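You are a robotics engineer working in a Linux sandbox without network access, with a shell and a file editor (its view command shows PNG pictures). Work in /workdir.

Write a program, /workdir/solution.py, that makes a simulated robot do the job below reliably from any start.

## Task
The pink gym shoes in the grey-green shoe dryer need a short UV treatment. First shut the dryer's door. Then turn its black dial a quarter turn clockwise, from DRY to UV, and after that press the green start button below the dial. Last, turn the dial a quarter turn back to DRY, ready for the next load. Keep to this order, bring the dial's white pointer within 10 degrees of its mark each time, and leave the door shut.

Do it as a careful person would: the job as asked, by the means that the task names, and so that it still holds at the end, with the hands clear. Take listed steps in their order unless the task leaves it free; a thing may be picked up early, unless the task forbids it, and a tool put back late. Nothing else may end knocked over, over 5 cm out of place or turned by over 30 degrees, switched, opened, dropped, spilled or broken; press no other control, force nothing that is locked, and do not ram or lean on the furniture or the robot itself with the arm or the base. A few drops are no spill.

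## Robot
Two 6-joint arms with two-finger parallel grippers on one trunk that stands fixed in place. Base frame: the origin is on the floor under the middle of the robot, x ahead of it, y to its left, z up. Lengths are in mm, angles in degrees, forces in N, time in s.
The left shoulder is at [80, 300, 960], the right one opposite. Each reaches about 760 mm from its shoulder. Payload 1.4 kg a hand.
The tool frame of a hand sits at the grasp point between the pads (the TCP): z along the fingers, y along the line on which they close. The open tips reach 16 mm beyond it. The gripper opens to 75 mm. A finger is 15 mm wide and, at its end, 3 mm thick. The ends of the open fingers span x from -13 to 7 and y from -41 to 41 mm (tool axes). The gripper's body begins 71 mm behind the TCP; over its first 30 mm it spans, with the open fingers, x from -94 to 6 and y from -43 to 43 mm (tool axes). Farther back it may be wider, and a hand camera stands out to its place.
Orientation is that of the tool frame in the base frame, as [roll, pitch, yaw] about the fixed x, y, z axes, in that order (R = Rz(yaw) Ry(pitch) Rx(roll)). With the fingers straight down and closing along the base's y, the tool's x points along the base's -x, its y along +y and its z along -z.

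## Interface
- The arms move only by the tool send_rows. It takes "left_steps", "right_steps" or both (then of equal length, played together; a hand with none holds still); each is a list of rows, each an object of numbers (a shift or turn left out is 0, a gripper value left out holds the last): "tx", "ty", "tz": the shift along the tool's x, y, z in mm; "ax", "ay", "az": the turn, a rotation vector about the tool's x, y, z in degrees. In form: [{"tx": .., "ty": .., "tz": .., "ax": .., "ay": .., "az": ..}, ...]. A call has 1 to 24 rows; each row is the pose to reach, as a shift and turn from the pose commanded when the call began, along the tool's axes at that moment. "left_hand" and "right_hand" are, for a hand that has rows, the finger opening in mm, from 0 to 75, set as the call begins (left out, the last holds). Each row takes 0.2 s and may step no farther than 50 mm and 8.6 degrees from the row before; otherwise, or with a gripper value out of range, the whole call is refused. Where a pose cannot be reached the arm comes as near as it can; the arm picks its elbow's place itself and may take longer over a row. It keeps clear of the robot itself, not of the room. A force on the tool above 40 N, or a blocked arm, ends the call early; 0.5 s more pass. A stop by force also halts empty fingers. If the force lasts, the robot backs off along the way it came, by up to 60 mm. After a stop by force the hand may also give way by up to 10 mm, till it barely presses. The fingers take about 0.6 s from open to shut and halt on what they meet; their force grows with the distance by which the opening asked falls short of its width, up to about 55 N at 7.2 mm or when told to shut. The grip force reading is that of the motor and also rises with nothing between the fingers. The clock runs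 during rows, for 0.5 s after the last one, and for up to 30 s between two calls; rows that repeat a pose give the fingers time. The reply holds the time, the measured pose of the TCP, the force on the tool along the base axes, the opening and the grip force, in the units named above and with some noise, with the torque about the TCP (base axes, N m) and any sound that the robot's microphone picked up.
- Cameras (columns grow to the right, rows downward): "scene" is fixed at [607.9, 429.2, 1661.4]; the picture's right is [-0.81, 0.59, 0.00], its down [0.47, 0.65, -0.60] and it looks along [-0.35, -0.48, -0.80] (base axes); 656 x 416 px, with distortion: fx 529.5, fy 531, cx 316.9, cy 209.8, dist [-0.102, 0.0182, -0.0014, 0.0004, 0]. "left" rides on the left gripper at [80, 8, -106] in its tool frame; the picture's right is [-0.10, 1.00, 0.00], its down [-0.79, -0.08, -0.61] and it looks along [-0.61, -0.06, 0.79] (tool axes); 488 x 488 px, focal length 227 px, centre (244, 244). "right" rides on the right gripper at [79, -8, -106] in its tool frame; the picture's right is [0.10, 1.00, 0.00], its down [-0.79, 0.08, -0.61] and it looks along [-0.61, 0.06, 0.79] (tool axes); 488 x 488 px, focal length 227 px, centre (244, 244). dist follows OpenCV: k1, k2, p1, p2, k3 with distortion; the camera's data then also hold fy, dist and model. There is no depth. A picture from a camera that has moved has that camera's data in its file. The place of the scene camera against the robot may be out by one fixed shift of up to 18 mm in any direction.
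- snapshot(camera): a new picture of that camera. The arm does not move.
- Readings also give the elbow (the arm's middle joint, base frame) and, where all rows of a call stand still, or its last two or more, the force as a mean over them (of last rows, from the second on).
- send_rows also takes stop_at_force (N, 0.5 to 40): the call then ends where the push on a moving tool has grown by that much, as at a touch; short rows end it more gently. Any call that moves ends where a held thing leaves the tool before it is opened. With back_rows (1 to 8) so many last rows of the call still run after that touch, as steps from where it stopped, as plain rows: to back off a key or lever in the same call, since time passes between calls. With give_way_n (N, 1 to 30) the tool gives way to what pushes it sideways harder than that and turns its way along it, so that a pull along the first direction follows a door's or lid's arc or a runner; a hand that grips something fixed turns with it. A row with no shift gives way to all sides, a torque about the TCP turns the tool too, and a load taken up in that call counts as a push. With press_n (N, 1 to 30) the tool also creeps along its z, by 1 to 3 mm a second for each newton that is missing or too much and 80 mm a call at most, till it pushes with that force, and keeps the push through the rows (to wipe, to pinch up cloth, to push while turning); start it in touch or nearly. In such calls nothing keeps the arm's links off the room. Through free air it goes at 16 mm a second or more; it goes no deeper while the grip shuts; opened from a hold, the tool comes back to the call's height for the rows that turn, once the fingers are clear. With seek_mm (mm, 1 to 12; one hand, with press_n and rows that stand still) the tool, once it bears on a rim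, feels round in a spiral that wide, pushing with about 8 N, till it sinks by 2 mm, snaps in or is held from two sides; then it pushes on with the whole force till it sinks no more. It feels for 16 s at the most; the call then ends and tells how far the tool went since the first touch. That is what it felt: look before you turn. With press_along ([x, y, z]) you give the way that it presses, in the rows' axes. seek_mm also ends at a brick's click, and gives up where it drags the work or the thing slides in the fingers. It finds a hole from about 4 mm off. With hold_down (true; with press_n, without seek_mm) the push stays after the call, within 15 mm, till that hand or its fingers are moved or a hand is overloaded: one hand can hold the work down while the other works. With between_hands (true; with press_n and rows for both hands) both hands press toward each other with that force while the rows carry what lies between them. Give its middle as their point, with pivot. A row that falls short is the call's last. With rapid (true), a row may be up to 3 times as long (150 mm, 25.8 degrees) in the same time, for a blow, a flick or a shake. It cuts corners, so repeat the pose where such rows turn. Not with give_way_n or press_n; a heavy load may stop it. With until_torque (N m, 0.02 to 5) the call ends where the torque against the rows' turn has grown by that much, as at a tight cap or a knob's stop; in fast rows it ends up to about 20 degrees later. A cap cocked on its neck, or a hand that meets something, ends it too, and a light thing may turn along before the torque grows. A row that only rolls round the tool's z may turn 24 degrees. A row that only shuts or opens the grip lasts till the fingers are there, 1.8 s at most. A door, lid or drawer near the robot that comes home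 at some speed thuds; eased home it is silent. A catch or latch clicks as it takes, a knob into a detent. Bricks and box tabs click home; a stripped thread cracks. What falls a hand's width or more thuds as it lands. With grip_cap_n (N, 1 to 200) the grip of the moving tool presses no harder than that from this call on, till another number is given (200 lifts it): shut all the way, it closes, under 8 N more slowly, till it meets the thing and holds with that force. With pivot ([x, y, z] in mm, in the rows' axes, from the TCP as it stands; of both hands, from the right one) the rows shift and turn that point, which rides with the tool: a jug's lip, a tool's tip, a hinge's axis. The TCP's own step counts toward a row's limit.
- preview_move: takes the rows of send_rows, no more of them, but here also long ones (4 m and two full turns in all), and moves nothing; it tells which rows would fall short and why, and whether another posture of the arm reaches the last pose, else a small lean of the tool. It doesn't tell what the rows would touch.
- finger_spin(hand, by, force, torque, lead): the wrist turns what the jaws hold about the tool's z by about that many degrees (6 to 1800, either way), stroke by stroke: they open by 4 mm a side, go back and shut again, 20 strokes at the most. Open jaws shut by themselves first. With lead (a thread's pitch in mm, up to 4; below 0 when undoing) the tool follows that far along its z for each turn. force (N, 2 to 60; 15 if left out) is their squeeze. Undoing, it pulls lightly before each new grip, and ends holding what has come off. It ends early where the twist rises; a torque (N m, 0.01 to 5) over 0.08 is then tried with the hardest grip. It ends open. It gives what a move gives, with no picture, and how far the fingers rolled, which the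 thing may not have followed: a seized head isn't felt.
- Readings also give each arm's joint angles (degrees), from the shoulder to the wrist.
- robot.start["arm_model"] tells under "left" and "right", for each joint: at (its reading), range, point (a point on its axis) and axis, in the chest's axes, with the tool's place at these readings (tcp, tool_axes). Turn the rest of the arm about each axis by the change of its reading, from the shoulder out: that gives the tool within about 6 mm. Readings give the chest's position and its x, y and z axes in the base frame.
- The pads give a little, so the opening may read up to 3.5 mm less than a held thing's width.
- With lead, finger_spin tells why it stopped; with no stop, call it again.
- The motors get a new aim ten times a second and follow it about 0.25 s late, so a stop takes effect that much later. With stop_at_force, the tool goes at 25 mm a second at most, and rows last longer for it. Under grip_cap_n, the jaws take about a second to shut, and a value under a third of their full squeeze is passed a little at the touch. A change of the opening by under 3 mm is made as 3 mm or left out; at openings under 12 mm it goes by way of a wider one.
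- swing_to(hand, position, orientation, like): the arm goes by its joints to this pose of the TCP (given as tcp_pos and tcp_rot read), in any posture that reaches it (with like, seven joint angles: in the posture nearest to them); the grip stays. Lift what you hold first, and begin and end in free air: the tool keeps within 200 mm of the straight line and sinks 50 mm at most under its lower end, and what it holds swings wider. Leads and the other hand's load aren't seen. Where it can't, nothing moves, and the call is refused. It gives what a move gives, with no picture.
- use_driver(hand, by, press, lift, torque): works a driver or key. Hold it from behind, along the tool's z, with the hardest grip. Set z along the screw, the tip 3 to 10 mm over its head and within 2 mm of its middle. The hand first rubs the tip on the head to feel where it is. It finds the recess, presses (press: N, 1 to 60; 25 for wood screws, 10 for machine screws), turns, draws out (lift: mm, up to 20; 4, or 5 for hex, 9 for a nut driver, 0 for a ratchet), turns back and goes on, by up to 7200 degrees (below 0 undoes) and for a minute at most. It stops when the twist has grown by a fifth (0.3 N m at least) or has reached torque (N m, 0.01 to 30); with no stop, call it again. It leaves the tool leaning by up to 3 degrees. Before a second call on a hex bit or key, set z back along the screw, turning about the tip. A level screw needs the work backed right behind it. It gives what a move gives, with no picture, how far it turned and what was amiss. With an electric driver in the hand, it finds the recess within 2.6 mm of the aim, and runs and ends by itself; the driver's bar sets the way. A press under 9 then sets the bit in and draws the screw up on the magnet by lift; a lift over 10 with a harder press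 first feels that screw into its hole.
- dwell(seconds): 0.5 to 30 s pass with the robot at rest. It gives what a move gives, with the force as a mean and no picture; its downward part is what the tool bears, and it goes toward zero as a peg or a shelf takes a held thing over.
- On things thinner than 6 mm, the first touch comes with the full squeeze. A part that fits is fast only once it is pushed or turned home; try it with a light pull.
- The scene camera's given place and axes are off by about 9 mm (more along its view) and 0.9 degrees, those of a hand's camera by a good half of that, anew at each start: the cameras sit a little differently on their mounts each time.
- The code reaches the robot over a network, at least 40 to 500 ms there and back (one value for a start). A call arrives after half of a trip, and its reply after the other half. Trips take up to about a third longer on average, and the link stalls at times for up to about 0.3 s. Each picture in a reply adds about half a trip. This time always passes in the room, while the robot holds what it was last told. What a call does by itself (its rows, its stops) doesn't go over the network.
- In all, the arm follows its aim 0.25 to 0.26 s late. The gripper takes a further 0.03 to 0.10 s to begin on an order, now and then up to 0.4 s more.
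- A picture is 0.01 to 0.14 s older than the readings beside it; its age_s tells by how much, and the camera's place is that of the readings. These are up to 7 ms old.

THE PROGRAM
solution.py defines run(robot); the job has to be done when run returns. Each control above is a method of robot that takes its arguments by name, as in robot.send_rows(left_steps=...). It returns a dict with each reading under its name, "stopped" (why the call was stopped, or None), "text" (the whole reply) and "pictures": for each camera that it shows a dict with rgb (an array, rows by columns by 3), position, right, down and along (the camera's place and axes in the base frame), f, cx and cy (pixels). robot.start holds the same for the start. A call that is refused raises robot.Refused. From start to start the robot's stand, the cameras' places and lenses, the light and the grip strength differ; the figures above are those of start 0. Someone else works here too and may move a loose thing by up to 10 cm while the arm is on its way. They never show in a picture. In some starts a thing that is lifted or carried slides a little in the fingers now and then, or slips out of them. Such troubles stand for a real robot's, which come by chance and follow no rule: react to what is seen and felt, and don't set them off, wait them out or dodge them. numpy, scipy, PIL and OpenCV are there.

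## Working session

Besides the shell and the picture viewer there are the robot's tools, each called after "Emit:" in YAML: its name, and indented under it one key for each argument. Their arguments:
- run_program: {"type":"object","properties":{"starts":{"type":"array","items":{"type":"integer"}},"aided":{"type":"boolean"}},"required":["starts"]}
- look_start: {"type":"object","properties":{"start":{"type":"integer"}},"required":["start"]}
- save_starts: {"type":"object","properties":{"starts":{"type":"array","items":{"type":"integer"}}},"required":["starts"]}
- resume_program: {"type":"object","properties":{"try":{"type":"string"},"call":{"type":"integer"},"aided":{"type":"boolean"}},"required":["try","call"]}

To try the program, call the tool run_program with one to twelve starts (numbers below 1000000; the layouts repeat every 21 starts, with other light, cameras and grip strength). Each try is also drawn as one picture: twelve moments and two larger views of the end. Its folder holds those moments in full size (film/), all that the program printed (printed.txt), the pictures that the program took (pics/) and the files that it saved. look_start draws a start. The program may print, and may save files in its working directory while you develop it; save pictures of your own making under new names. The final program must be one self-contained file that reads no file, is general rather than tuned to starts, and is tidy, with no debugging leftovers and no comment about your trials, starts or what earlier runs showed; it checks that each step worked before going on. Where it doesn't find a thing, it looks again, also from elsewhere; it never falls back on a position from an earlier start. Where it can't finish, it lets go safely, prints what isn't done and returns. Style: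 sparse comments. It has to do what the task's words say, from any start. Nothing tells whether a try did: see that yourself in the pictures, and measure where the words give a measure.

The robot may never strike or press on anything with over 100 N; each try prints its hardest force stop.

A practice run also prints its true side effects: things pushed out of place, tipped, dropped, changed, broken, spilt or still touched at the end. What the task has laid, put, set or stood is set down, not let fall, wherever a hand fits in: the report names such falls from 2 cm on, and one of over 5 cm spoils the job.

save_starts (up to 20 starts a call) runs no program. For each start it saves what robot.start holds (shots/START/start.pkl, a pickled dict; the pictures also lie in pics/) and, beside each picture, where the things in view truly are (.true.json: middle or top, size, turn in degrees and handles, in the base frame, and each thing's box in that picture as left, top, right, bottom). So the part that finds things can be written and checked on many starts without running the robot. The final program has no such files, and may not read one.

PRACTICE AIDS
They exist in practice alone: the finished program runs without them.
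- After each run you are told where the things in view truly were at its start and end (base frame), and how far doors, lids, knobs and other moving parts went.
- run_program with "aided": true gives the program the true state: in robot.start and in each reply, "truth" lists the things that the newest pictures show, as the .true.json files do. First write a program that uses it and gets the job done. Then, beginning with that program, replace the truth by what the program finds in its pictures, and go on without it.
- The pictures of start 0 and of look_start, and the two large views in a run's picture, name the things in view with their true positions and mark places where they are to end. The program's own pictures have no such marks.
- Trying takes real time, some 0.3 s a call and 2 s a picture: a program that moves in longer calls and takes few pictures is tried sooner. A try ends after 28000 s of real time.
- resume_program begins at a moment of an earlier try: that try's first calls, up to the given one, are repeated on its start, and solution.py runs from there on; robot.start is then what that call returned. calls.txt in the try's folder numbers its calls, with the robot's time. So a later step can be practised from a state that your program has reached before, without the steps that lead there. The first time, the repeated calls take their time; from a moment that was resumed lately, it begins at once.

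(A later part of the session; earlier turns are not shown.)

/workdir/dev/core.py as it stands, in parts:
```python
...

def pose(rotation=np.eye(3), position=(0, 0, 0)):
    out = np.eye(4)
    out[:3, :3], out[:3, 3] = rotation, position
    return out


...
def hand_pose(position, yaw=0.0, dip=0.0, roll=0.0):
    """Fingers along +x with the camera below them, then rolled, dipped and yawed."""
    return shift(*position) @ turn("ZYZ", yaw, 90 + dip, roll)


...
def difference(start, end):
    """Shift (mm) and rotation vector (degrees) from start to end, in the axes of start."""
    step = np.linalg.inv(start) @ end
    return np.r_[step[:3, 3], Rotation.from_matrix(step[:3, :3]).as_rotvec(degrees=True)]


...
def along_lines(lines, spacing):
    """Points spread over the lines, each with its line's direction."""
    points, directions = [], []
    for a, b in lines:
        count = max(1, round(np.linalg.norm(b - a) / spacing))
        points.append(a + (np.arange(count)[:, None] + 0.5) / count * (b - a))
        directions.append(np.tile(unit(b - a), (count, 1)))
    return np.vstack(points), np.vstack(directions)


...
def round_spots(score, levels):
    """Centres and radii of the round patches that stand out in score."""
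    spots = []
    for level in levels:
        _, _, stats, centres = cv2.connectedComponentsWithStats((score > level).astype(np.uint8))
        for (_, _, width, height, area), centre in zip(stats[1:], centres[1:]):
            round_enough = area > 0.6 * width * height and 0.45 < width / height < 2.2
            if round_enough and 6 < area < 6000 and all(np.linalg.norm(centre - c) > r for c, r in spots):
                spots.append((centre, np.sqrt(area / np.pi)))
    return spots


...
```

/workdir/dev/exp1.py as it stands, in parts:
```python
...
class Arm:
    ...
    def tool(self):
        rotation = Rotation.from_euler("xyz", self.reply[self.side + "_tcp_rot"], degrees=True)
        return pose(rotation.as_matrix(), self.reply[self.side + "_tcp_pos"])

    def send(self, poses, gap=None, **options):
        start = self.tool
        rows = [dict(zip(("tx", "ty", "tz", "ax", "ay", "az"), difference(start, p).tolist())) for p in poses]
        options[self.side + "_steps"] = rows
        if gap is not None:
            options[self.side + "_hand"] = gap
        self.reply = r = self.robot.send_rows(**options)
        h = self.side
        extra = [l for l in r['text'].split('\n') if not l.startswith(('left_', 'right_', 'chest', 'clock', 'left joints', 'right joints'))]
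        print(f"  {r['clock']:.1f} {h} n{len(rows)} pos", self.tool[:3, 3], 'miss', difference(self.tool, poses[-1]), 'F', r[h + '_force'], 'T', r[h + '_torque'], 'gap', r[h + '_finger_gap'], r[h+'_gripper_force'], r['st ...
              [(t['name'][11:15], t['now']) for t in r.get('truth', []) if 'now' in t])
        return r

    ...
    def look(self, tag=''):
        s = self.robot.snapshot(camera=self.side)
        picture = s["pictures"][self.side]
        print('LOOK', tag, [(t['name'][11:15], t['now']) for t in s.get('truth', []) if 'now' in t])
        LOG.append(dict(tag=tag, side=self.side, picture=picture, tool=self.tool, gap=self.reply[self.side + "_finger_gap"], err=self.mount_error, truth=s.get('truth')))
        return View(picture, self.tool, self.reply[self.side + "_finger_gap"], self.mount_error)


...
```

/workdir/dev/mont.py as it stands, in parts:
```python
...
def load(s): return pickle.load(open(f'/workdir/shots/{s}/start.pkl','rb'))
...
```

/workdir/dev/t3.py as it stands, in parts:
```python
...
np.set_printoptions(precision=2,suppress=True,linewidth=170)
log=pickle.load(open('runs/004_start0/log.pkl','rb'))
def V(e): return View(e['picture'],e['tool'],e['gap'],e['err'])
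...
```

View /workdir/dev/z.png

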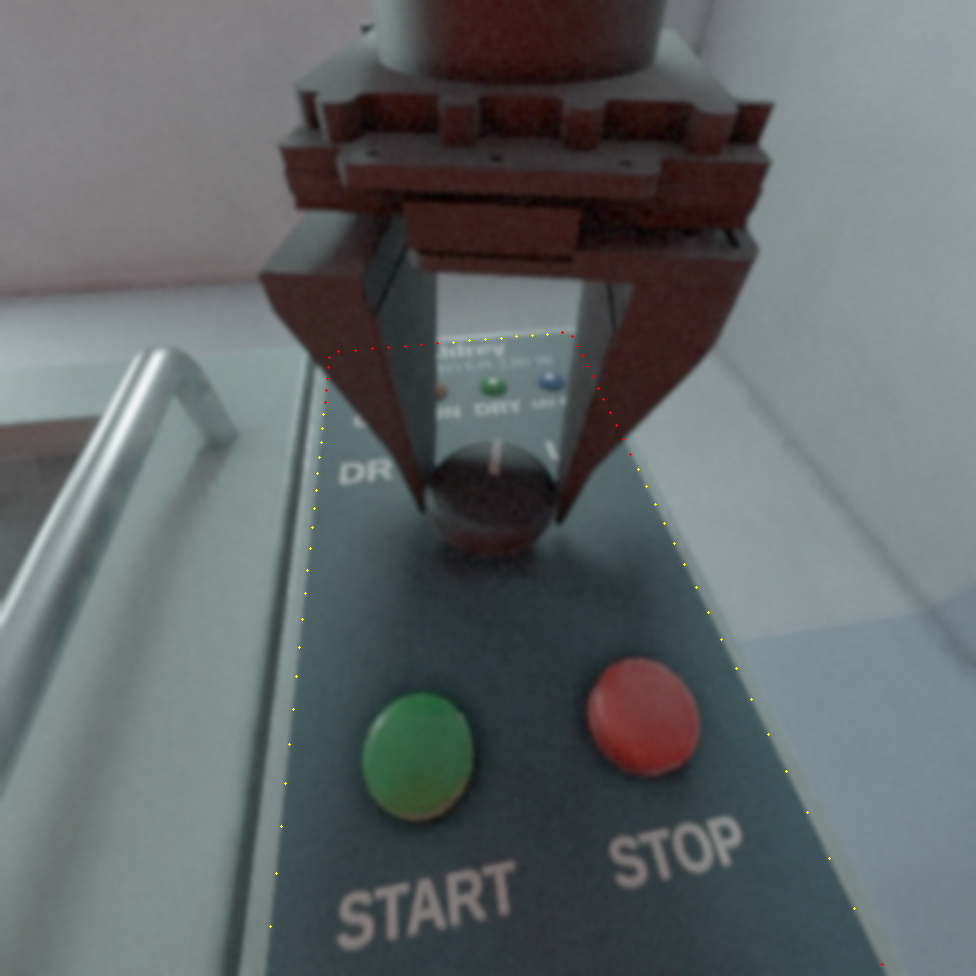

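```bash
cd /workdir; cat > dev/final.py <<'E'
"""Shuts the shoe dryer, turns its dial to UV, presses START and turns the dial back to DRY.

The joint readings are off by millimetres and degrees, so every move near the dryer is
aimed by the right hand's camera, which sees the control panel and its own fingers.
"""
import cv2
import numpy as np
from numpy.linalg import inv, norm
from scipy.optimize import least_squares
from scipy.spatial.transform import Rotation

# The dryer's shape in its own frame (mm): origin where the dial's axis meets the panel,
# x into the panel, y to the left, z up.
PLATE = np.array([[0, 58.2, 108.8], [0, -58.2, 108.8], [0, -58.2, -164.6], [0, 58.2, -164.6]])
GREEN = np.array([-6.0, 27.0, -64.0])
RED = np.array([-6.0, -27.0, -64.0])
BUTTON_RADIUS, BUTTON_HEIGHT = 12.5, 13.0
ON_LAMP = np.array([-1.0, 38.4, 70.3])
RUN_LAMP = np.array([-1.0, 12.8, 70.3])
UV_OK_LAMP = np.array([-1.0, -38.4, 70.3])
DIAL_WIDTH, DIAL_HEIGHT = 40.0, 23.0
DRY, UV = -45.0, 45.0  # degrees clockwise from straight up
HINGE = (1.0, 473.0, 0.0)
DOOR_THICKNESS = 22.0
DOOR_OUTLINES = ((408, 116, -172), (343, 74, -130))  # frame and window: far side from the hinge, top, bottom
PUSH_RADIUS, PUSH_HEIGHT = 210.0, 93.0  # on the door's top rail
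TREATMENT_SECONDS = 600  # as printed on the panel

# A finger's outline as its camera sees it, in tool axes; y counts from the pad.
FINGER = np.array([[-40, 0, -30], [-5.5, 0, 16.3], [5, 0, 16], [5, 1.7, 15.8], [5, 6.8, -10.4], [5, 16, -32]])
FINGER_ROOT = np.array([[5, 32, -62], [-75, 0, -75]])
TIP = 16.0
OPEN = 75.0
LEFT_ARM_FOOT = np.array([60.0, 300.0])

# Places of the right hand, close to the robot and high up, to look from: position, yaw, dip.
LOOKOUTS = (
    ((320, -200, 1060), 30, 36),
    ((320, -280, 1080), 20, 32),
    ((330, -220, 1060), 0, 28),
    ((320, -150, 1120), 45, 45),
    ((330, -280, 1060), -25, 30),
)
LEFT_REST = ((320, 310, 1130), 0, 35)


class Unfinished(Exception):
    pass


def pose(rotation=np.eye(3), position=(0, 0, 0)):
    out = np.eye(4)
    out[:3, :3], out[:3, 3] = rotation, position
    return out


def shift(*offset):
    return pose(position=offset)


def turn(axes, degrees):
    return pose(Rotation.from_euler(axes, degrees, degrees=True).as_matrix())


def hand_pose(position, yaw=0.0, dip=0.0, roll=0.0):
    """Fingers along +x with the camera below them, then rolled, dipped and yawed."""
    return shift(*position) @ turn("ZYZ", [yaw, 90 + dip, roll])


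def tip_pose(position, yaw=0.0, dip=0.0):
    return hand_pose(position, yaw, dip) @ shift(0, 0, -TIP)


def door_pose(angle):
    return shift(*HINGE) @ turn("z", -angle)


def carry(frame, points):
    return np.asarray(points) @ frame[:3, :3].T + frame[:3, 3]


def heading(vector):
    return np.degrees(np.arctan2(vector[1], vector[0]))


def difference(start, end):
    """Shift (mm) and rotation vector (degrees) from start to end, in the axes of start."""
    step = inv(start) @ end
    return np.r_[step[:3, 3], Rotation.from_matrix(step[:3, :3]).as_rotvec(degrees=True)]


def stepped(start, step):
    return start @ pose(Rotation.from_rotvec(step[3:], degrees=True).as_matrix(), step[:3])


def spaced(start, end, step):
    """Even steps from start (left out) to end."""
    return np.linspace(start, end, int(abs(end - start) / step) + 2)[1:]


def unit(vectors):
    return vectors / (norm(vectors, axis=-1, keepdims=True) + 1e-9)


def along_lines(lines, spacing):
    """Points spread over the lines, each with its line's direction."""
    points, directions = [], []
    for a, b in lines:
        count = max(1, round(norm(b - a) / spacing))
        points.append(a + (np.arange(count)[:, None] + 0.5) / count * (b - a))
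        directions.append(np.tile(unit(b - a), (count, 1)))
    return np.vstack(points), np.vstack(directions)


def sample(image, pixels):
    flat = np.clip(pixels, -1e4, 1e4).reshape(-1, pixels.shape[-2], 2).astype(np.float32)
    values = cv2.remap(image, flat[..., 0], flat[..., 1], cv2.INTER_LINEAR, borderMode=cv2.BORDER_REPLICATE)
    return values.reshape(pixels.shape[:-1] + image.shape[2:])


class View:
    """A hand camera's picture. camera is its pose as read, in_dryer its pose as seen on the panel."""

    def __init__(self, picture, tool, gap, mount_error):
        rgb = np.ascontiguousarray(picture["rgb"], np.uint8)
        self.focal = np.array([picture["f"], picture.get("fy", picture["f"])])
        self.centre = np.array([picture["cx"], picture["cy"]]) - 0.5
        if picture.get("dist") is not None:
            matrix = np.vstack([np.c_[np.diag(self.focal), self.centre], [0, 0, 1]])
            rgb = cv2.undistort(rgb, matrix, np.array(picture["dist"], float))
        self.rgb = cv2.GaussianBlur(rgb.astype(np.float32), (0, 0), 0.9)
        log = np.log(self.rgb + 15)
        self.slopes = cv2.Sobel(log, -1, 1, 0) / 8, cv2.Sobel(log, -1, 0, 1) / 8
        axes = Rotation.from_matrix(np.c_[picture["right"], picture["down"], picture["along"]])
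        self.gap = gap
        self.mount = shift(*mount_error) @ inv(tool) @ pose(axes.as_matrix(), picture["position"])
        self.camera = tool @ self.mount
        self.free = self.free_of_gripper()
        self.in_dryer = None

    def free_of_gripper(self):
        free = np.zeros(self.rgb.shape[:2], np.float32)
        free[1:-1, 1:-1] = 1
        body = np.array([[x, y, z] for x, z in ((6, -64), (6, -115), (-90, -64)) for y in (-45.0, 45.0)])
        for part in [body] + self.fingers(np.vstack([FINGER, FINGER_ROOT])):
            cv2.fillConvexPoly(free, cv2.convexHull(self.project(self.mount, part).astype(np.int32)), 0)
        return cv2.erode(free, np.ones((9, 9), np.uint8))

    def fingers(self, outline):
        return [(outline + [0, self.gap / 2, 0]) * [1, side, 1] for side in (1, -1)]

    def project(self, camera, points):
        local = (points - camera[:3, 3]) @ camera[:3, :3]
        return local[..., :2] / np.maximum(local[..., 2:], 1.0) * self.focal + self.centre

    def normals(self, camera, points, directions):
        along = unit(self.project(camera, points + directions) - self.project(camera, points))
        return np.stack([along[..., 1], -along[..., 0]], -1)

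    def sees(self, pixels):
        return sample(self.free, pixels) > 0.5

    def slope(self, pixels, normals):
        """The relative change of each colour along the normals."""
        return sample(self.slopes[0], pixels) * normals[..., :1] + sample(self.slopes[1], pixels) * normals[..., 1:]

    def edges(self, pixels, normals, reach, rising=False):
        """The strongest edge within reach along each normal, or else the first dark-to-light one."""
        lines = pixels[:, None] + np.arange(-reach, reach + 0.1, 0.25)[:, None] * normals[:, None]
        slope = self.slope(lines, normals[:, None])
        strength = slope.mean(-1) if rising else norm(slope, axis=-1)
        least = np.maximum(0.03, strength.max(1, keepdims=True) * (0.4 if rising else 1.0))
        inner = strength[:, 1:-1]
        peaks = (inner >= strength[:, :-2]) & (inner >= strength[:, 2:]) & (inner >= least)
        return lines[np.arange(len(lines)), peaks.argmax(1) + 1], peaks.any(1)

    def disc(self, centre, radius):
        """Points (right, up) on a disc parallel to the panel, with their grey levels; None if hidden."""
        grid = np.mgrid[-radius:radius + 0.1:0.25, -radius:radius + 0.1:0.25].reshape(2, -1).T
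        grid = grid[norm(grid, axis=1) < radius]
        pixels = self.project(self.in_dryer, centre + np.c_[np.zeros(len(grid)), -grid[:, 0], grid[:, 1]])
        return (grid, sample(self.rgb, pixels).mean(-1)) if self.sees(pixels).mean() > 0.9 else None


def fit_mount(view):
    """How far the camera sits from its given place on the hand, from the outline of the fingers."""
    points, directions = along_lines([line for f in view.fingers(FINGER) for line in zip(f, f[1:])], 3.0)
    normals = view.normals(view.mount, points, directions)
    grid = np.mgrid[-21:22:1.5, -21:22:1.5, -21:22:1.5].reshape(3, -1).T
    strength = norm(view.slope(view.project(view.mount, points - grid[:, None]), normals), axis=-1)
    error = grid[np.tanh(strength / 0.1).mean(1).argmax()]

    def miss(error):
        return ((view.project(view.mount, points - error) - edge) * normals).sum(1)[found]

    for reach in (3.0, 2.0):
        edge, found = view.edges(view.project(view.mount, points - error), normals, reach)
        if found.mean() < 0.8:
            return None
        error = least_squares(miss, error, loss="soft_l1", f_scale=0.4).x
    return error if np.median(np.abs(miss(error))) < 0.7 else None


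def round_spots(score, levels):
    """Centres and radii of the round patches that stand out in score."""
    spots = []
    for level in levels:
        _, _, stats, centres = cv2.connectedComponentsWithStats((score > level).astype(np.uint8))
        width, height, area = stats[:, 2:].T
        is_round = (area > 0.6 * width * height) & (np.minimum(width, height) > 0.45 * np.maximum(width, height))
        for i in np.flatnonzero(is_round & (area > 8) & (area < 6000)):
            radius = np.sqrt(area[i] / np.pi)
            if all(norm(centres[i] - c) > r or radius > 1.5 * r for c, r in spots):
                spots.append((centres[i], radius))
    return spots


def fit_panel(view, guess, marks, seen):
    """The camera's pose in the dryer's frame, and the share of the plate's rim that bears it out."""
    rim, directions = along_lines(zip(PLATE, np.roll(PLATE, -1, 0)), 8.0)
    edge = normals = np.zeros((len(rim), 2))
    found = np.zeros(len(rim), bool)
    pixels_per_mm = norm(seen[0] - seen[1]) / norm(GREEN - RED)

    def miss(step):
        camera = stepped(guess, step)
        spots = (view.project(camera, marks) - seen) / (0.3 + 0.4 * pixels_per_mm)
        sides = ((view.project(camera, rim) - edge) * normals).sum(1)[found]
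        return np.r_[spots.ravel(), sides, 0.1 * step[3:]]

    step = least_squares(miss, np.zeros(6)).x
    for reach in (3 + 6 * pixels_per_mm, 2 + 3 * pixels_per_mm, 2.5, 2.0):
        camera = stepped(guess, step)
        pixels, normals = view.project(camera, rim), view.normals(camera, rim, directions)
        edge, found = view.edges(pixels, normals, reach, rising=True)
        visible = view.sees(pixels)
        found &= visible
        step = least_squares(miss, step, loss="cauchy", f_scale=0.3 * reach).x
    spots, sides = np.split(np.abs(miss(step)[:-3]), [seen.size])
    plausible = visible.sum() >= 20 and spots.max() < 4 and norm(step[3:]) < 35
    return stepped(guess, step), (sides < 0.8).sum() / visible.sum() if plausible else 0.0


def find_panel(view, dryer):
    """Sets view.in_dryer from the two buttons, the ON lamp and the rim. Only the axes of dryer are used, as a guess."""
    r, g, b = np.moveaxis(view.rgb, -1, 0)
    total = r + g + b + 30
    greens = round_spots((g - np.maximum(0.7 * r, b)) / total, (0.07, 0.1, 0.045, 0.13))
    reds = round_spots((r - np.maximum(g, b)) / total, (0.1, 0.15, 0.06, 0.2))
    lamps = [centre for centre, _ in round_spots(view.rgb.min(-1), (170, 140, 200))]
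    axes = dryer[:3, :3].T @ view.camera[:3, :3]
    apart = norm(GREEN - RED)
    best = 0.7
    for green, green_radius in greens:
        for red, red_radius in reds:
            rays = np.c_[(np.array([green, red]) - view.centre) / view.focal, [1, 1]] @ axes.T
            if rays[:, 0].min() < 0.2:
                continue
            rays /= rays[:, :1]
            _, left, up = rays[0] - rays[1]
            scale = norm(green - red) / apart
            sized = all(0.6 < radius / (BUTTON_RADIUS * scale) < 1.7 for radius in (green_radius, red_radius))
            if abs(up) >= 0.4 * left or not sized:
                continue
            guess = pose(axes, GREEN - rays[0] * apart / left)
            expected = view.project(guess, ON_LAMP)
            near = [lamp for lamp in lamps if norm(lamp - expected) < 40 * scale]
            for seen in [[green, red, lamp] for lamp in near] + [[green, red]]:
                camera, share = fit_panel(view, guess, np.array([GREEN, RED, ON_LAMP])[:len(seen)], np.array(seen))
                if share > best:
                    view.in_dryer, best = camera, share + 0.03
    return view.in_dryer is not None


def door_scores(view, angles):
    """How well the door's outlines, swung to each angle, lie on edges of the picture."""
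    lines = []
    for far, top, bottom in DOOR_OUTLINES:
        corners = np.array([[0, -120.0, top], [0, -far, top], [0, -far, bottom], [0, -120, bottom]])
        lines += zip(corners, corners[1:])
    points, directions = along_lines(lines, 12.0)
    scores = np.zeros(len(angles))
    for i, angle in enumerate(angles):
        for slack in (-1.0, 0.0, 1.0):
            camera = inv(turn("z", slack) @ door_pose(angle)) @ view.in_dryer
            face = points + [DOOR_THICKNESS * (camera[0, 3] > DOOR_THICKNESS / 2), 0, 0]
            pixels, normals = view.project(camera, face), view.normals(camera, face, directions)
            across = pixels + np.array([-1.5, 0, 1.5])[:, None, None] * normals
            slope = norm(view.slope(across, normals), axis=-1)
            along = norm(view.slope(across, normals[:, ::-1] * [1, -1]), axis=-1)
            strength = np.tanh(np.maximum(slope - along, 0) / 0.04).mean(0)
            visible = view.sees(pixels)
            scores[i] = max(scores[i], strength[visible].sum() / max(visible.sum(), 0.6 * len(points)))
    return scores


def door_angle(view):
    """How far the door stands open, in degrees; None if the picture doesn't tell."""
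    angles = np.arange(-3, 120, 0.5)
    scores = door_scores(view, angles)
    angle = angles[scores.argmax()]
    clear = scores.max() > max(0.5, 1.15 * scores[np.abs(angles - angle) > 12].max())
    return angle if clear else None


def pointer_angle(view):
    """The direction of the dial's white stripe, clockwise from up; None if it isn't seen."""
    face = view.disc(np.array([-DIAL_HEIGHT, 0, 0]), DIAL_WIDTH / 2 - 2.5)
    if face is None:
        return None
    points, grey = face
    floor, peak = np.median(grey), grey.max()
    if peak < 1.3 * floor + 5:
        return None
    weights = np.maximum(grey - (floor + peak) / 2, 0)
    middle = np.average(points, 0, weights)
    spread, axes = np.linalg.eigh(np.cov(points.T, aweights=weights))
    axis = axes[:, 1] * np.sign(axes[:, 1] @ middle)
    is_stripe = spread[1] > 3 * spread[0] and 7 < norm(middle) < 15 and axis @ unit(middle) > 0.95
    return heading(axis[::-1]) if is_stripe else None


def lamps_lit(view):
    """Whether RUN and UV OK shine, judged against the ON lamp; None if one is hidden."""
    discs = [view.disc(lamp, 4.0) for lamp in (ON_LAMP, RUN_LAMP, UV_OK_LAMP)]
    if any(disc is None for disc in discs):
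        return None
    on, running, finished = (np.median(grey) for _, grey in discs)
    return running > 0.7 * on, finished > 0.7 * on


class Arm:
    def __init__(self, robot, side):
        self.robot, self.side, self.reply = robot, side, robot.start
        self.mount_error = np.zeros(3)

    @property
    def tool(self):
        rotation = Rotation.from_euler("xyz", self.reply[self.side + "_tcp_rot"], degrees=True)
        return pose(rotation.as_matrix(), self.reply[self.side + "_tcp_pos"])

    @property
    def gap(self):
        return self.reply[self.side + "_finger_gap"]

    def follow(self, path, gap=None, **options):
        """Runs through the poses; False if a stop ended that early."""
        if gap is not None:
            options[self.side + "_hand"] = gap
        start = self.tool
        for i in range(0, len(path), 24):
            steps = [difference(start, goal).tolist() for goal in path[i:i + 24]]
            options[self.side + "_steps"] = [dict(zip(("tx", "ty", "tz", "ax", "ay", "az"), s)) for s in steps]
            self.reply = self.robot.send_rows(**options)
            if self.reply["stopped"]:
                return False
            start = path[i:i + 24][-1]
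        return True

    def move(self, goal, pace=25.0, **options):
        start = self.tool
        step = difference(start, goal)
        count = int(max(norm(step[:3]) / pace, norm(step[3:]) / 6)) + 1
        return self.follow([stepped(start, step * (i + 1) / count) for i in range(count)] + [goal], **options)

    def travel(self, goal, **options):
        """A move through free air, where any stop means that something is in the way."""
        if not self.move(goal, **options):
            raise Unfinished(f"the {self.side} arm was stopped on its way: {self.reply['stopped']}")

    def is_at(self, goal, tolerance):
        miss = difference(self.tool, goal)
        return norm(miss[:3]) < tolerance and norm(miss[3:]) < tolerance

    def settle(self, goal, **options):
        """Asks again for what the soft joints have left of a move."""
        for _ in range(4):
            if self.is_at(goal, 1.5):
                return
            self.move(goal, pace=8.0, **options)

    def set_gap(self, gap, **options):
        self.follow([self.tool] * 4, gap=gap, **options)

    def back_off(self, distance):
        self.move(self.tool @ shift(0, 0, -distance), pace=15.0)

    def look(self):
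        picture = self.robot.snapshot(camera=self.side)["pictures"][self.side]
        return View(picture, self.tool, self.gap, self.mount_error)


class Job:
    def __init__(self, robot):
        self.robot = robot
        self.left, self.right = Arm(robot, "left"), Arm(robot, "right")
        self.dryer = np.eye(4)  # its pose in the right arm's readings, true near the last picture's place
        self.upright_dryer = None  # the same with the tilt of those readings taken out
        self.calibrated = False

    def see_panel(self):
        view = self.right.look()
        if not self.calibrated:
            error = fit_mount(view)
            if error is None:
                return None
            self.right.mount_error, self.calibrated = error, True
            view = self.right.look()
        if not find_panel(view, self.dryer):
            return None
        self.dryer = view.camera @ inv(view.in_dryer)
        facing = turn("z", heading(self.dryer[:3, 0]))
        self.upright_dryer = shift(*view.camera[:3, 3]) @ facing @ shift(*-view.in_dryer[:3, 3])
        return view

    def observe(self, read, places, what):
        """Looks from one place after another until read gets an answer from the picture."""
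        for place in places:
            if not self.right.is_at(place, 8.0) or self.right.gap < OPEN - 3:
                self.right.travel(place, gap=OPEN)
            view = self.see_panel()
            answer = read(view) if view else None
            if answer is not None:
                return answer
        raise Unfinished(f"{what} could not be seen")

    def observe_door(self):
        return self.observe(door_angle, [hand_pose(*lookout) for lookout in LOOKOUTS], "the dryer with its door")

    def observe_panel(self, read, what):
        spots = (((-115, 0, 25), 0, 12), ((-100, 0, 50), 0, 15), ((-140, -20, 30), 8, 10), ((-90, 10, 0), -5, 12))
        return self.observe(read, [self.dryer @ hand_pose(*spot) for spot in spots], what)

    def line_up(self, goal, tolerance, **options):
        """Brings the right hand to a pose in the dryer's frame, until a picture shows it there."""
        for _ in range(5):
            self.right.settle(self.dryer @ goal, **options)
            if self.see_panel() and self.right.is_at(self.dryer @ goal, tolerance):
                return True
        return False

    def shut_door(self):
        for _ in range(3):
            angle = self.observe_door()
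            if angle < 2:
                return
            self.push_door(angle)
        if self.observe_door() >= 2:
            raise Unfinished("the door does not stay shut")

    def push_door(self, angle):
        """The left fingertips follow the door's arc on its top rail while the right camera watches."""
        dryer = self.upright_dryer

        def on_rail(angle, clearance=0.0):
            door = dryer @ door_pose(angle)
            tip = carry(door, [-clearance, -PUSH_RADIUS, PUSH_HEIGHT])
            reach = tip[:2] - LEFT_ARM_FOOT
            yaw = (heading(door[:3, 0]) + heading(reach)) / 2
            return tip_pose(tip, yaw, np.interp(norm(reach), (350, 700), (25, 3)))

        ready = on_rail(angle, clearance=100.0)
        self.left.travel(hand_pose(*LEFT_REST), gap=0, grip_cap_n=25)
        self.left.travel(shift(0, 0, 110) @ ready)
        self.left.travel(ready, pace=15.0)
        self.left.travel(on_rail(angle, clearance=40.0), pace=15.0)
        lead = min(angle, 18.0)
        path = [on_rail(angle, clearance) for clearance in spaced(40, 0, 8)]
        self.left.follow(path + [on_rail(a) for a in spaced(angle, lead, 2.5)])
        for _ in range(5):
            view = self.see_panel()
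            rest = door_angle(view) if view else None
            if rest is not None and rest < 2:
                break
            along = carry(inv(dryer @ door_pose(0)) @ self.left.tool, [0, 0, TIP])
            lead = np.degrees(np.arctan2(-along[0], -along[1]))
            end = max(lead - (8.0 if rest is None else rest), -15.0)
            if not self.left.follow([on_rail(a) for a in spaced(lead, end, 1.2)], stop_at_force=15) and rest is None:
                break
        self.left.back_off(70)
        self.left.travel(shift(0, 0, 60) @ self.left.tool @ shift(0, 0, -60))
        self.left.travel(hand_pose(*LEFT_REST))

    def set_dial(self, mark):
        for attempt in range(5):
            miss = mark - self.observe_panel(pointer_angle, "the dial's pointer")
            if abs(miss) < (4 if attempt < 3 else 8):
                return
            if attempt < 4:
                self.turn_dial(miss + 2 * np.sign(miss))
        raise Unfinished(f"the pointer stays {abs(miss):.0f} degrees off its mark")

    def turn_dial(self, degrees):
        def grasp(back, dip):
            return hand_pose((-DIAL_HEIGHT - back, 0, 0), dip=dip, roll=-degrees / 2) @ shift(1.5, 0, 0)

        self.right.travel(self.dryer @ grasp(35, 6), gap=68)
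        if self.line_up(grasp(30, 5), 4.0) and self.line_up(grasp(1, 0), 2.5, stop_at_force=15):
            self.right.set_gap(0, grip_cap_n=25)
            if abs(self.right.gap - DIAL_WIDTH) < 5:
                held = inv(self.dryer) @ self.right.tool
                path = [self.dryer @ turn("x", a) @ held for a in spaced(0, degrees, 5)]
                self.right.follow(path + path[-1:])
            self.right.set_gap(68)
        self.right.back_off(45)

    def press_start(self):
        def at_button(height):
            return tip_pose((-height, GREEN[1], GREEN[2]), dip=10)

        for extra in (0, 2, 4):
            self.right.travel(self.dryer @ at_button(60), gap=0)
            if self.line_up(at_button(40), 2.5):
                self.right.settle(self.dryer @ at_button(BUTTON_HEIGHT + 7))
                for _ in range(3):
                    goal = self.dryer @ at_button(BUTTON_HEIGHT - 5 - extra)
                    free = self.right.move(goal, pace=4.0, stop_at_force=15)
                    if "click" in self.right.reply["text"] or not free:
                        break
            self.right.back_off(60)
            if any(self.observe_panel(lamps_lit, "the lamps")):
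                return
        raise Unfinished("the dryer does not start")

    def await_treatment(self):
        deadline = self.right.reply["clock"] + TREATMENT_SECONDS
        pause = 3.0
        while self.right.reply["clock"] < deadline:
            running, finished = self.observe_panel(lamps_lit, "the lamps")
            if finished:
                return
            if not running:
                raise Unfinished("the dryer stopped without showing UV OK")
            self.right.reply = self.robot.dwell(seconds=pause)
            pause = min(1.5 * pause, 30.0)
        raise Unfinished("the UV treatment does not end")

    def let_go(self):
        try:
            self.right.set_gap(OPEN)
            for arm in (self.right, self.left):
                if arm.tool[0, 3] > 400:
                    arm.back_off(70)
        except self.robot.Refused as refusal:
            print(f"The hands could not be drawn back: {refusal}")


def run(robot):
    job = Job(robot)
    steps = [
        ("shut the door", job.shut_door),
        ("turn the dial to UV", lambda: job.set_dial(UV)),
        ("press START", job.press_start),
        ("wait for UV OK", job.await_treatment),
        ("turn the dial back to DRY", lambda: job.set_dial(DRY)),
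        ("draw back and see that the door is still shut", job.shut_door),
    ]
    for i, (_, step) in enumerate(steps):
        try:
            step()
        except (Unfinished, robot.Refused) as trouble:
            job.let_go()
            print(f"Stopped because {trouble}. Not done: {'; '.join(name for name, _ in steps[i:])}.")
            return
    print("Done: door shut, UV treatment run, dial back on DRY.")
E
cat > dev/wrap.py <<'E'


import pickle
np.set_printoptions(precision=1, suppress=True, linewidth=200)
LOG = []
_follow, _look, _run, _see = Arm.follow, Arm.look, run, Job.see_panel


def _truth(r):
    return [t['now'] for t in r.get('truth', []) if 'now' in t]


def follow(self, path, gap=None, **options):
    ok = _follow(self, path, gap, **options)
    r, h = self.reply, self.side
    extra = [l[:110] for l in r['text'].split('\n') if not l.startswith(('left_', 'right_', 'chest', 'clock', 'left joints', 'right joints'))]
    print(f"  {r['clock']:.1f} {h[0]} n{len(path)}", self.tool[:3, 3], 'miss', difference(self.tool, path[-1]), 'F', r[h + '_force'], 'T', r[h + '_torque'], 'gap', r[h + '_finger_gap'], 'q5', r[h + '_joint angles'][4], extra, _truth(r))
    return ok


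def look(self):
    import inspect
    s = self.robot.snapshot(camera=self.side)
    picture = s["pictures"][self.side]
    tag = '/'.join(f.function for f in inspect.stack()[1:7] if f.function not in ('see_panel', 'observe', 'run', '<lambda>'))[:40]
    LOG.append(dict(tag=tag, side=self.side, picture=picture, tool=self.tool, gap=self.gap, err=self.mount_error, truth=s.get('truth'), clock=self.reply['clock']))
    return View(picture, self.tool, self.gap, self.mount_error)


def see_panel(self):
    v = _see(self)
    print('SEE', len(LOG) - 1, LOG[-1]['tag'], difference(np.eye(4), self.dryer) if v else 'NOT FOUND', self.upright_dryer[:3, 3] if v else '', self.right.mount_error if len(LOG) < 4 else '')
    return v


def traced(f):
    def g(*a):
        out = f(*a)
        print('READ', f.__name__, out)
        return out
    return g


Arm.follow, Arm.look, Job.see_panel = follow, look, see_panel
door_angle, pointer_angle, lamps_lit = map(traced, (door_angle, pointer_angle, lamps_lit))


def run(robot):
    try:
        _run(robot)
    finally:
        pickle.dump(LOG, open('log.pkl', 'wb'))
E
cat > dev/t4.py <<'E'
from final import *
import pickle,time
np.set_printoptions(precision=1,suppress=True,linewidth=170)
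log=pickle.load(open('runs/004_start0/log.pkl','rb'))
d=np.eye(4)
for i,e in enumerate(log):
    if e['side']!='right': continue
    t=time.time(); v=View(e['picture'],e['tool'],e['gap'],e['err']); ok=find_panel(v,d)
    s=f"{i} {e['tag']} {[x['now'] for x in e['truth'] if 'now' in x]}"
    if ok:
        d=v.camera@inv(v.in_dryer); s+=f" {difference(shift(607,-175,924),d)} ptr {pointer_angle(v)} {lamps_lit(v)}"
        if i<21:
            A=np.arange(-3,120,.5); sc=door_scores(v,A); a=A[sc.argmax()]; s+=f" door {a} {sc.max():.2f} {sc[abs(A-a)>12].max():.2f}"
    print(s.replace('np.',''),round(time.time()-t,2))
E
python3 dev/t4.py
```

```text
0 mount [60.0, 0.0, -0.0, -0.0] [ 2.5 12.1 16.4  0.9 -0.2  0.4] ptr -45.11917559946722 (False_, False_) door -3.0 0.67 0.47 0.54
1 survey [60.0, 0.0, -0.0, -0.0] [ 3.4 12.5 10.7  0.8 -0.2  0.4] ptr -45.025224948172834 (False_, False_) door -1.0 0.66 0.47 0.37
2 door [60.0, 0.0, -0.0, -0.0] [ 6.5 12.8 13.6  0.7 -1.2  1. ] ptr -44.91054141947893 (False_, False_) door 60.5 0.76 0.59 0.32
4 survey2 [60.0, 0.0, -0.0, -0.0] [ 4.2 10.3 14.4  0.2 -0.4  0.5] ptr -45.00013201785257 (False_, False_) door -3.0 0.65 0.48 0.55
8 door50 [49.0, 0.0, -0.0, -0.0] [ 3.4 10.1 14.3  0.4 -1.   0.1] ptr -44.835987918927565 (False_, False_) door -3.0 0.67 0.49 0.33
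10 door30 [28.6, 0.0, -0.0, -0.0] [ 4.  10.2 14.2  0.3 -0.9  0.6] ptr -44.91416369804831 (False_, False_) door 28.5 0.66 0.48 0.41
12 door10 [9.6, 0.0, -0.0, -0.0] [ 4.5 10.5 14.1  0.2 -0.6  0.6] ptr -45.347877218066586 (False_, False_) door 9.5 0.83 0.51 0.37
19 shut [-0.0, 0.0, -0.0, -0.0] [ 4.2 10.6 13.8  0.2 -0.7  0.1] ptr -44.98478230865751 (False_, False_) door -1.0 0.83 0.54 0.36
20 near [-0.0, 0.0, -0.0, -0.0] [-0.5  6.2 10.   0.5 -1.3  1.7] ptr -44.754426088429305 (False_, False_) door -1.0 0.84 0.28 0.36
21 predial [-0.0, 0.0, -0.0, -0.0] [-2.3  1.  10.2  0.2 -1.5  0.9] ptr -45.30356276192283 (False_, False_) 0.19
22 predial [-0.0, 0.0, -0.0, -0.0] [-2.2  1.  10.1  0.2 -1.4  0.9] ptr -44.87750057102386 (False_, False_) 0.2
23 predial [-0.0, 0.0, -0.0, -0.0] [-2.3  1.3 10.6  0.1 -1.4  0.9] ptr -44.959711329337075 (False_, False_) 0.2
24 around [-0.0, 0.0, -0.0, -0.0] [-2.2  0.3  9.6  0.1 -1.6  1. ] ptr None None 0.26
25 gripped [-0.0, 0.5, -0.0, -0.0] [-2.   0.1  9.4  0.  -1.5  0.7] ptr None None 0.32
26 turned [-0.0, 30.0, -0.0, -0.0] [-2.1 -0.3  9.7  0.1 -1.5  0.8] ptr None None 0.11
27 turned [-0.0, 60.3, -0.0, -0.0] [-2.1 -0.8  9.8 -0.1 -1.4  1. ] ptr None None 0.07
28 turned [-0.0, 80.0, -0.0, -0.0] [-2.8 -0.9  9.4 -0.1 -1.5  1.1] ptr None None 0.09
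29 turned [-0.0, 90.0, -0.0, -0.0] [-2.9 -1.2  8.9 -0.2 -1.6  1.1] ptr None None 0.1
30 turned [-0.0, 90.0, -0.0, -0.0] [-3.  -1.3  9.  -0.1 -1.7  0.8] ptr None None 0.09
31 released [-0.0, 90.0, -0.0, -0.0] [-4.6  2.3 10.8 -0.1 -1.7  1.2] ptr 45.51609947592735 None 0.09
32 prepress [-0.0, 90.0, -0.0, -0.0] [-1.3  0.7  8.7  0.5 -1.1  1.2] ptr None None 0.06
33 prepress [-0.0, 90.0, -0.0, -0.0] [-1.5  1.1  8.5  0.4 -1.3  1. ] ptr None None 0.07
34 press [-0.0, 90.0, -0.0, -0.0] [-1.   0.2  8.2  0.4 -1.2  1.3] ptr None None 0.06
35 press [-0.0, 90.0, 2.6, -0.0] [-1.  -0.4  8.4  0.4 -1.3  1.3] ptr None None 0.06
36 press [-0.0, 90.0, 4.0, -0.0] 0.06
37 press [-0.0, 90.0, 4.0, -0.0] 0.07
38 press [-0.0, 90.0, 4.0, -0.0] 0.06
39 pressed [-0.0, 90.0, -0.0, -0.0] [-0.2  2.3 10.8  0.4 -1.3  1.2] ptr 44.93320656419134 (True_, False_) 0.17
40 predial [-0.0, 90.0, -0.0, -0.0] [-2.8 -0.4 10.3 -0.1 -1.7  0.7] ptr 45.57621183183834 None 0.09
41 predial [-0.0, 90.0, -0.0, -0.0] [-3.1 -0.8 10.2 -0.2 -1.7  0.9] ptr 44.95043995552067 None 0.14
42 around [-0.0, 90.0, -0.0, -0.0] [-2.7 -1.6  9.1 -0.3 -1.7  0.9] ptr 50.08524660632349 None 0.11
43 gripped [-0.0, 89.1, -0.0, -0.0] [-3.  -0.6  9.6 -0.2 -1.7  1. ] ptr None None 0.09
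44 turned [-0.0, 60.1, -0.0, -0.0] [-2.7 -0.3 10.1 -0.3 -1.4  0.7] ptr None None 0.07
45 turned [-0.0, 30.0, -0.0, -0.0] [-2.8  0.7 10.2 -0.2 -1.5  1. ] ptr None None 0.09
46 turned [-0.0, 9.9, -0.0, -0.0] [-2.5  0.1  9.9 -0.2 -1.6  0.9] ptr None None 0.09
47 turned [-0.0, 0.2, -0.0, -0.0] [-2.5  0.3  9.7 -0.1 -1.6  0.7] ptr None None 0.19
48 turned [-0.0, -0.0, -0.0, -0.0] [-2.6  0.8  9.5 -0.1 -1.7  0.9] ptr None None 0.11
49 released [-0.0, -0.0, -0.0, -0.0] [-3.1  3.1 10.9  0.2 -1.5  0.8] ptr -45.19467614338689 None 0.21
50 end [-0.0, -0.0, -0.0, -0.0] [ 0.3  3.4 11.   0.6 -1.2  0.7] ptr -45.28528258294246 (False_, True_) 0.08
```

```bash
cd /workdir; cat > dev/t5.py <<'E'
from final import *
import pickle,time,sys
np.set_printoptions(precision=2,suppress=True,linewidth=170)
log=pickle.load(open('runs/004_start0/log.pkl','rb'))
def per(view,angle):
    out=[]
    for far, top, bottom in DOOR_OUTLINES:
        corners = np.array([[0, -120.0, top], [0, -far, top], [0, -far, bottom], [0, -120, bottom]])
        for l in zip(corners,corners[1:]):
            points,directions=along_lines([l],12.)
            camera = inv(door_pose(angle)) @ view.in_dryer
            face = points + [DOOR_THICKNESS * (camera[0, 3] > DOOR_THICKNESS / 2), 0, 0]
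            pixels, normals = view.project(camera, face), view.normals(camera, face, directions)
            across = pixels + np.array([-1.5, 0, 1.5])[:, None, None] * normals
            slope = norm(view.slope(across, normals), axis=-1)
            along = norm(view.slope(across, normals[:, ::-1] * [1, -1]), axis=-1)
            strength = np.tanh(np.maximum(slope - along, 0) / 0.04).mean(0)
            vis=view.sees(pixels); out.append(strength[vis].mean() if vis.sum()>3 else np.nan)
    X=DOOR_THICKNESS * (camera[0, 3] > DOOR_THICKNESS / 2); g=[]
    for a,b in (((-120,95),(-395,95)),((-395,95),(-395,-151)),((-395,-151),(-120,-151))):
        P,_=along_lines([(np.r_[X,a],np.r_[X,b])],6.); px=view.project(camera,P); vis=view.sees(px)
        c=np.log(sample(view.rgb,px)[vis]+15)
        g.append(np.r_[np.median(c[:,1]),np.ptp(np.percentile(c,[5,95],axis=0),axis=0).max()] if vis.sum()>3 else [np.nan]*2)
    return np.array(out),np.ravel(g)
for i,e in enumerate(log[:21]):
    if e['side']!='right': continue
    v=View(e['picture'],e['tool'],e['gap'],e['err']); find_panel(v,np.eye(4)); a=e['truth'][0]['now']
    print(i,a,'true',*per(v,a)); 
    if a>5: print('      at -2',*per(v,-2))
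E
python3 dev/t5.py; cat dev/final.py dev/wrap.py > solution.py
```

```text
0 60.0 true [nan nan nan nan nan nan] [nan nan nan nan nan nan]
      at -2 [0.79 0.91 0.94 0.53 0.35 0.25] [3.96 0.18 4.26 1.17 4.78 0.21]
1 60.0 true [nan nan nan nan nan nan] [nan nan nan nan nan nan]
      at -2 [0.71 0.88 0.94 0.5  0.4  0.2 ] [3.79 0.19 4.1  1.17 4.65 0.2 ]
2 60.0 true [0.85 0.95 0.81 0.77 0.04 0.95] [4.33 0.05 4.26 0.16 4.13 0.09]
      at -2 [0.71 0.93 0.91 0.29 0.28 0.15] [4.02 0.25 4.23 1.32 4.72 0.2 ]
4 60.0 true [0.96  nan  nan 0.92  nan  nan] [4.21 0.05  nan  nan  nan  nan]
      at -2 [0.72 0.91 0.94 0.54 0.23 0.24] [3.86 0.21 4.07 1.44 4.57 0.22]
8 49.0 true [0.9   nan 0.52 0.71  nan 0.62] [4.43 0.06  nan  nan 3.96 0.08]
      at -2 [0.8  0.91 0.94 0.53 0.24 0.26] [4.1  0.19 4.17 1.5  4.7  0.27]
10 28.6 true [0.49 0.49 0.75 0.89 0.78 0.62] [4.67 0.12 4.73 0.16 4.62 0.58]
      at -2 [0.48 0.91 0.57 0.21 0.27 0.11] [4.05 0.78 4.05 1.52 4.62 0.47]
12 9.6 true [0.67 0.83 1.   0.88 0.81 0.76] [4.53 0.32 4.77 0.13 4.64 0.2 ]
      at -2 [0.63 0.87 0.15 0.79 0.15 0.31] [4.52 0.7  4.1  1.42 4.66 0.68]
19 -0.0 true [0.52 0.77 1.   0.92 0.75 0.77] [4.82 0.04 4.73 0.14 4.62 0.17]
20 -0.0 true [0.8  0.91 0.45 0.76 0.44 0.33] [4.84 0.06 4.73 0.53 4.61 0.34]
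```

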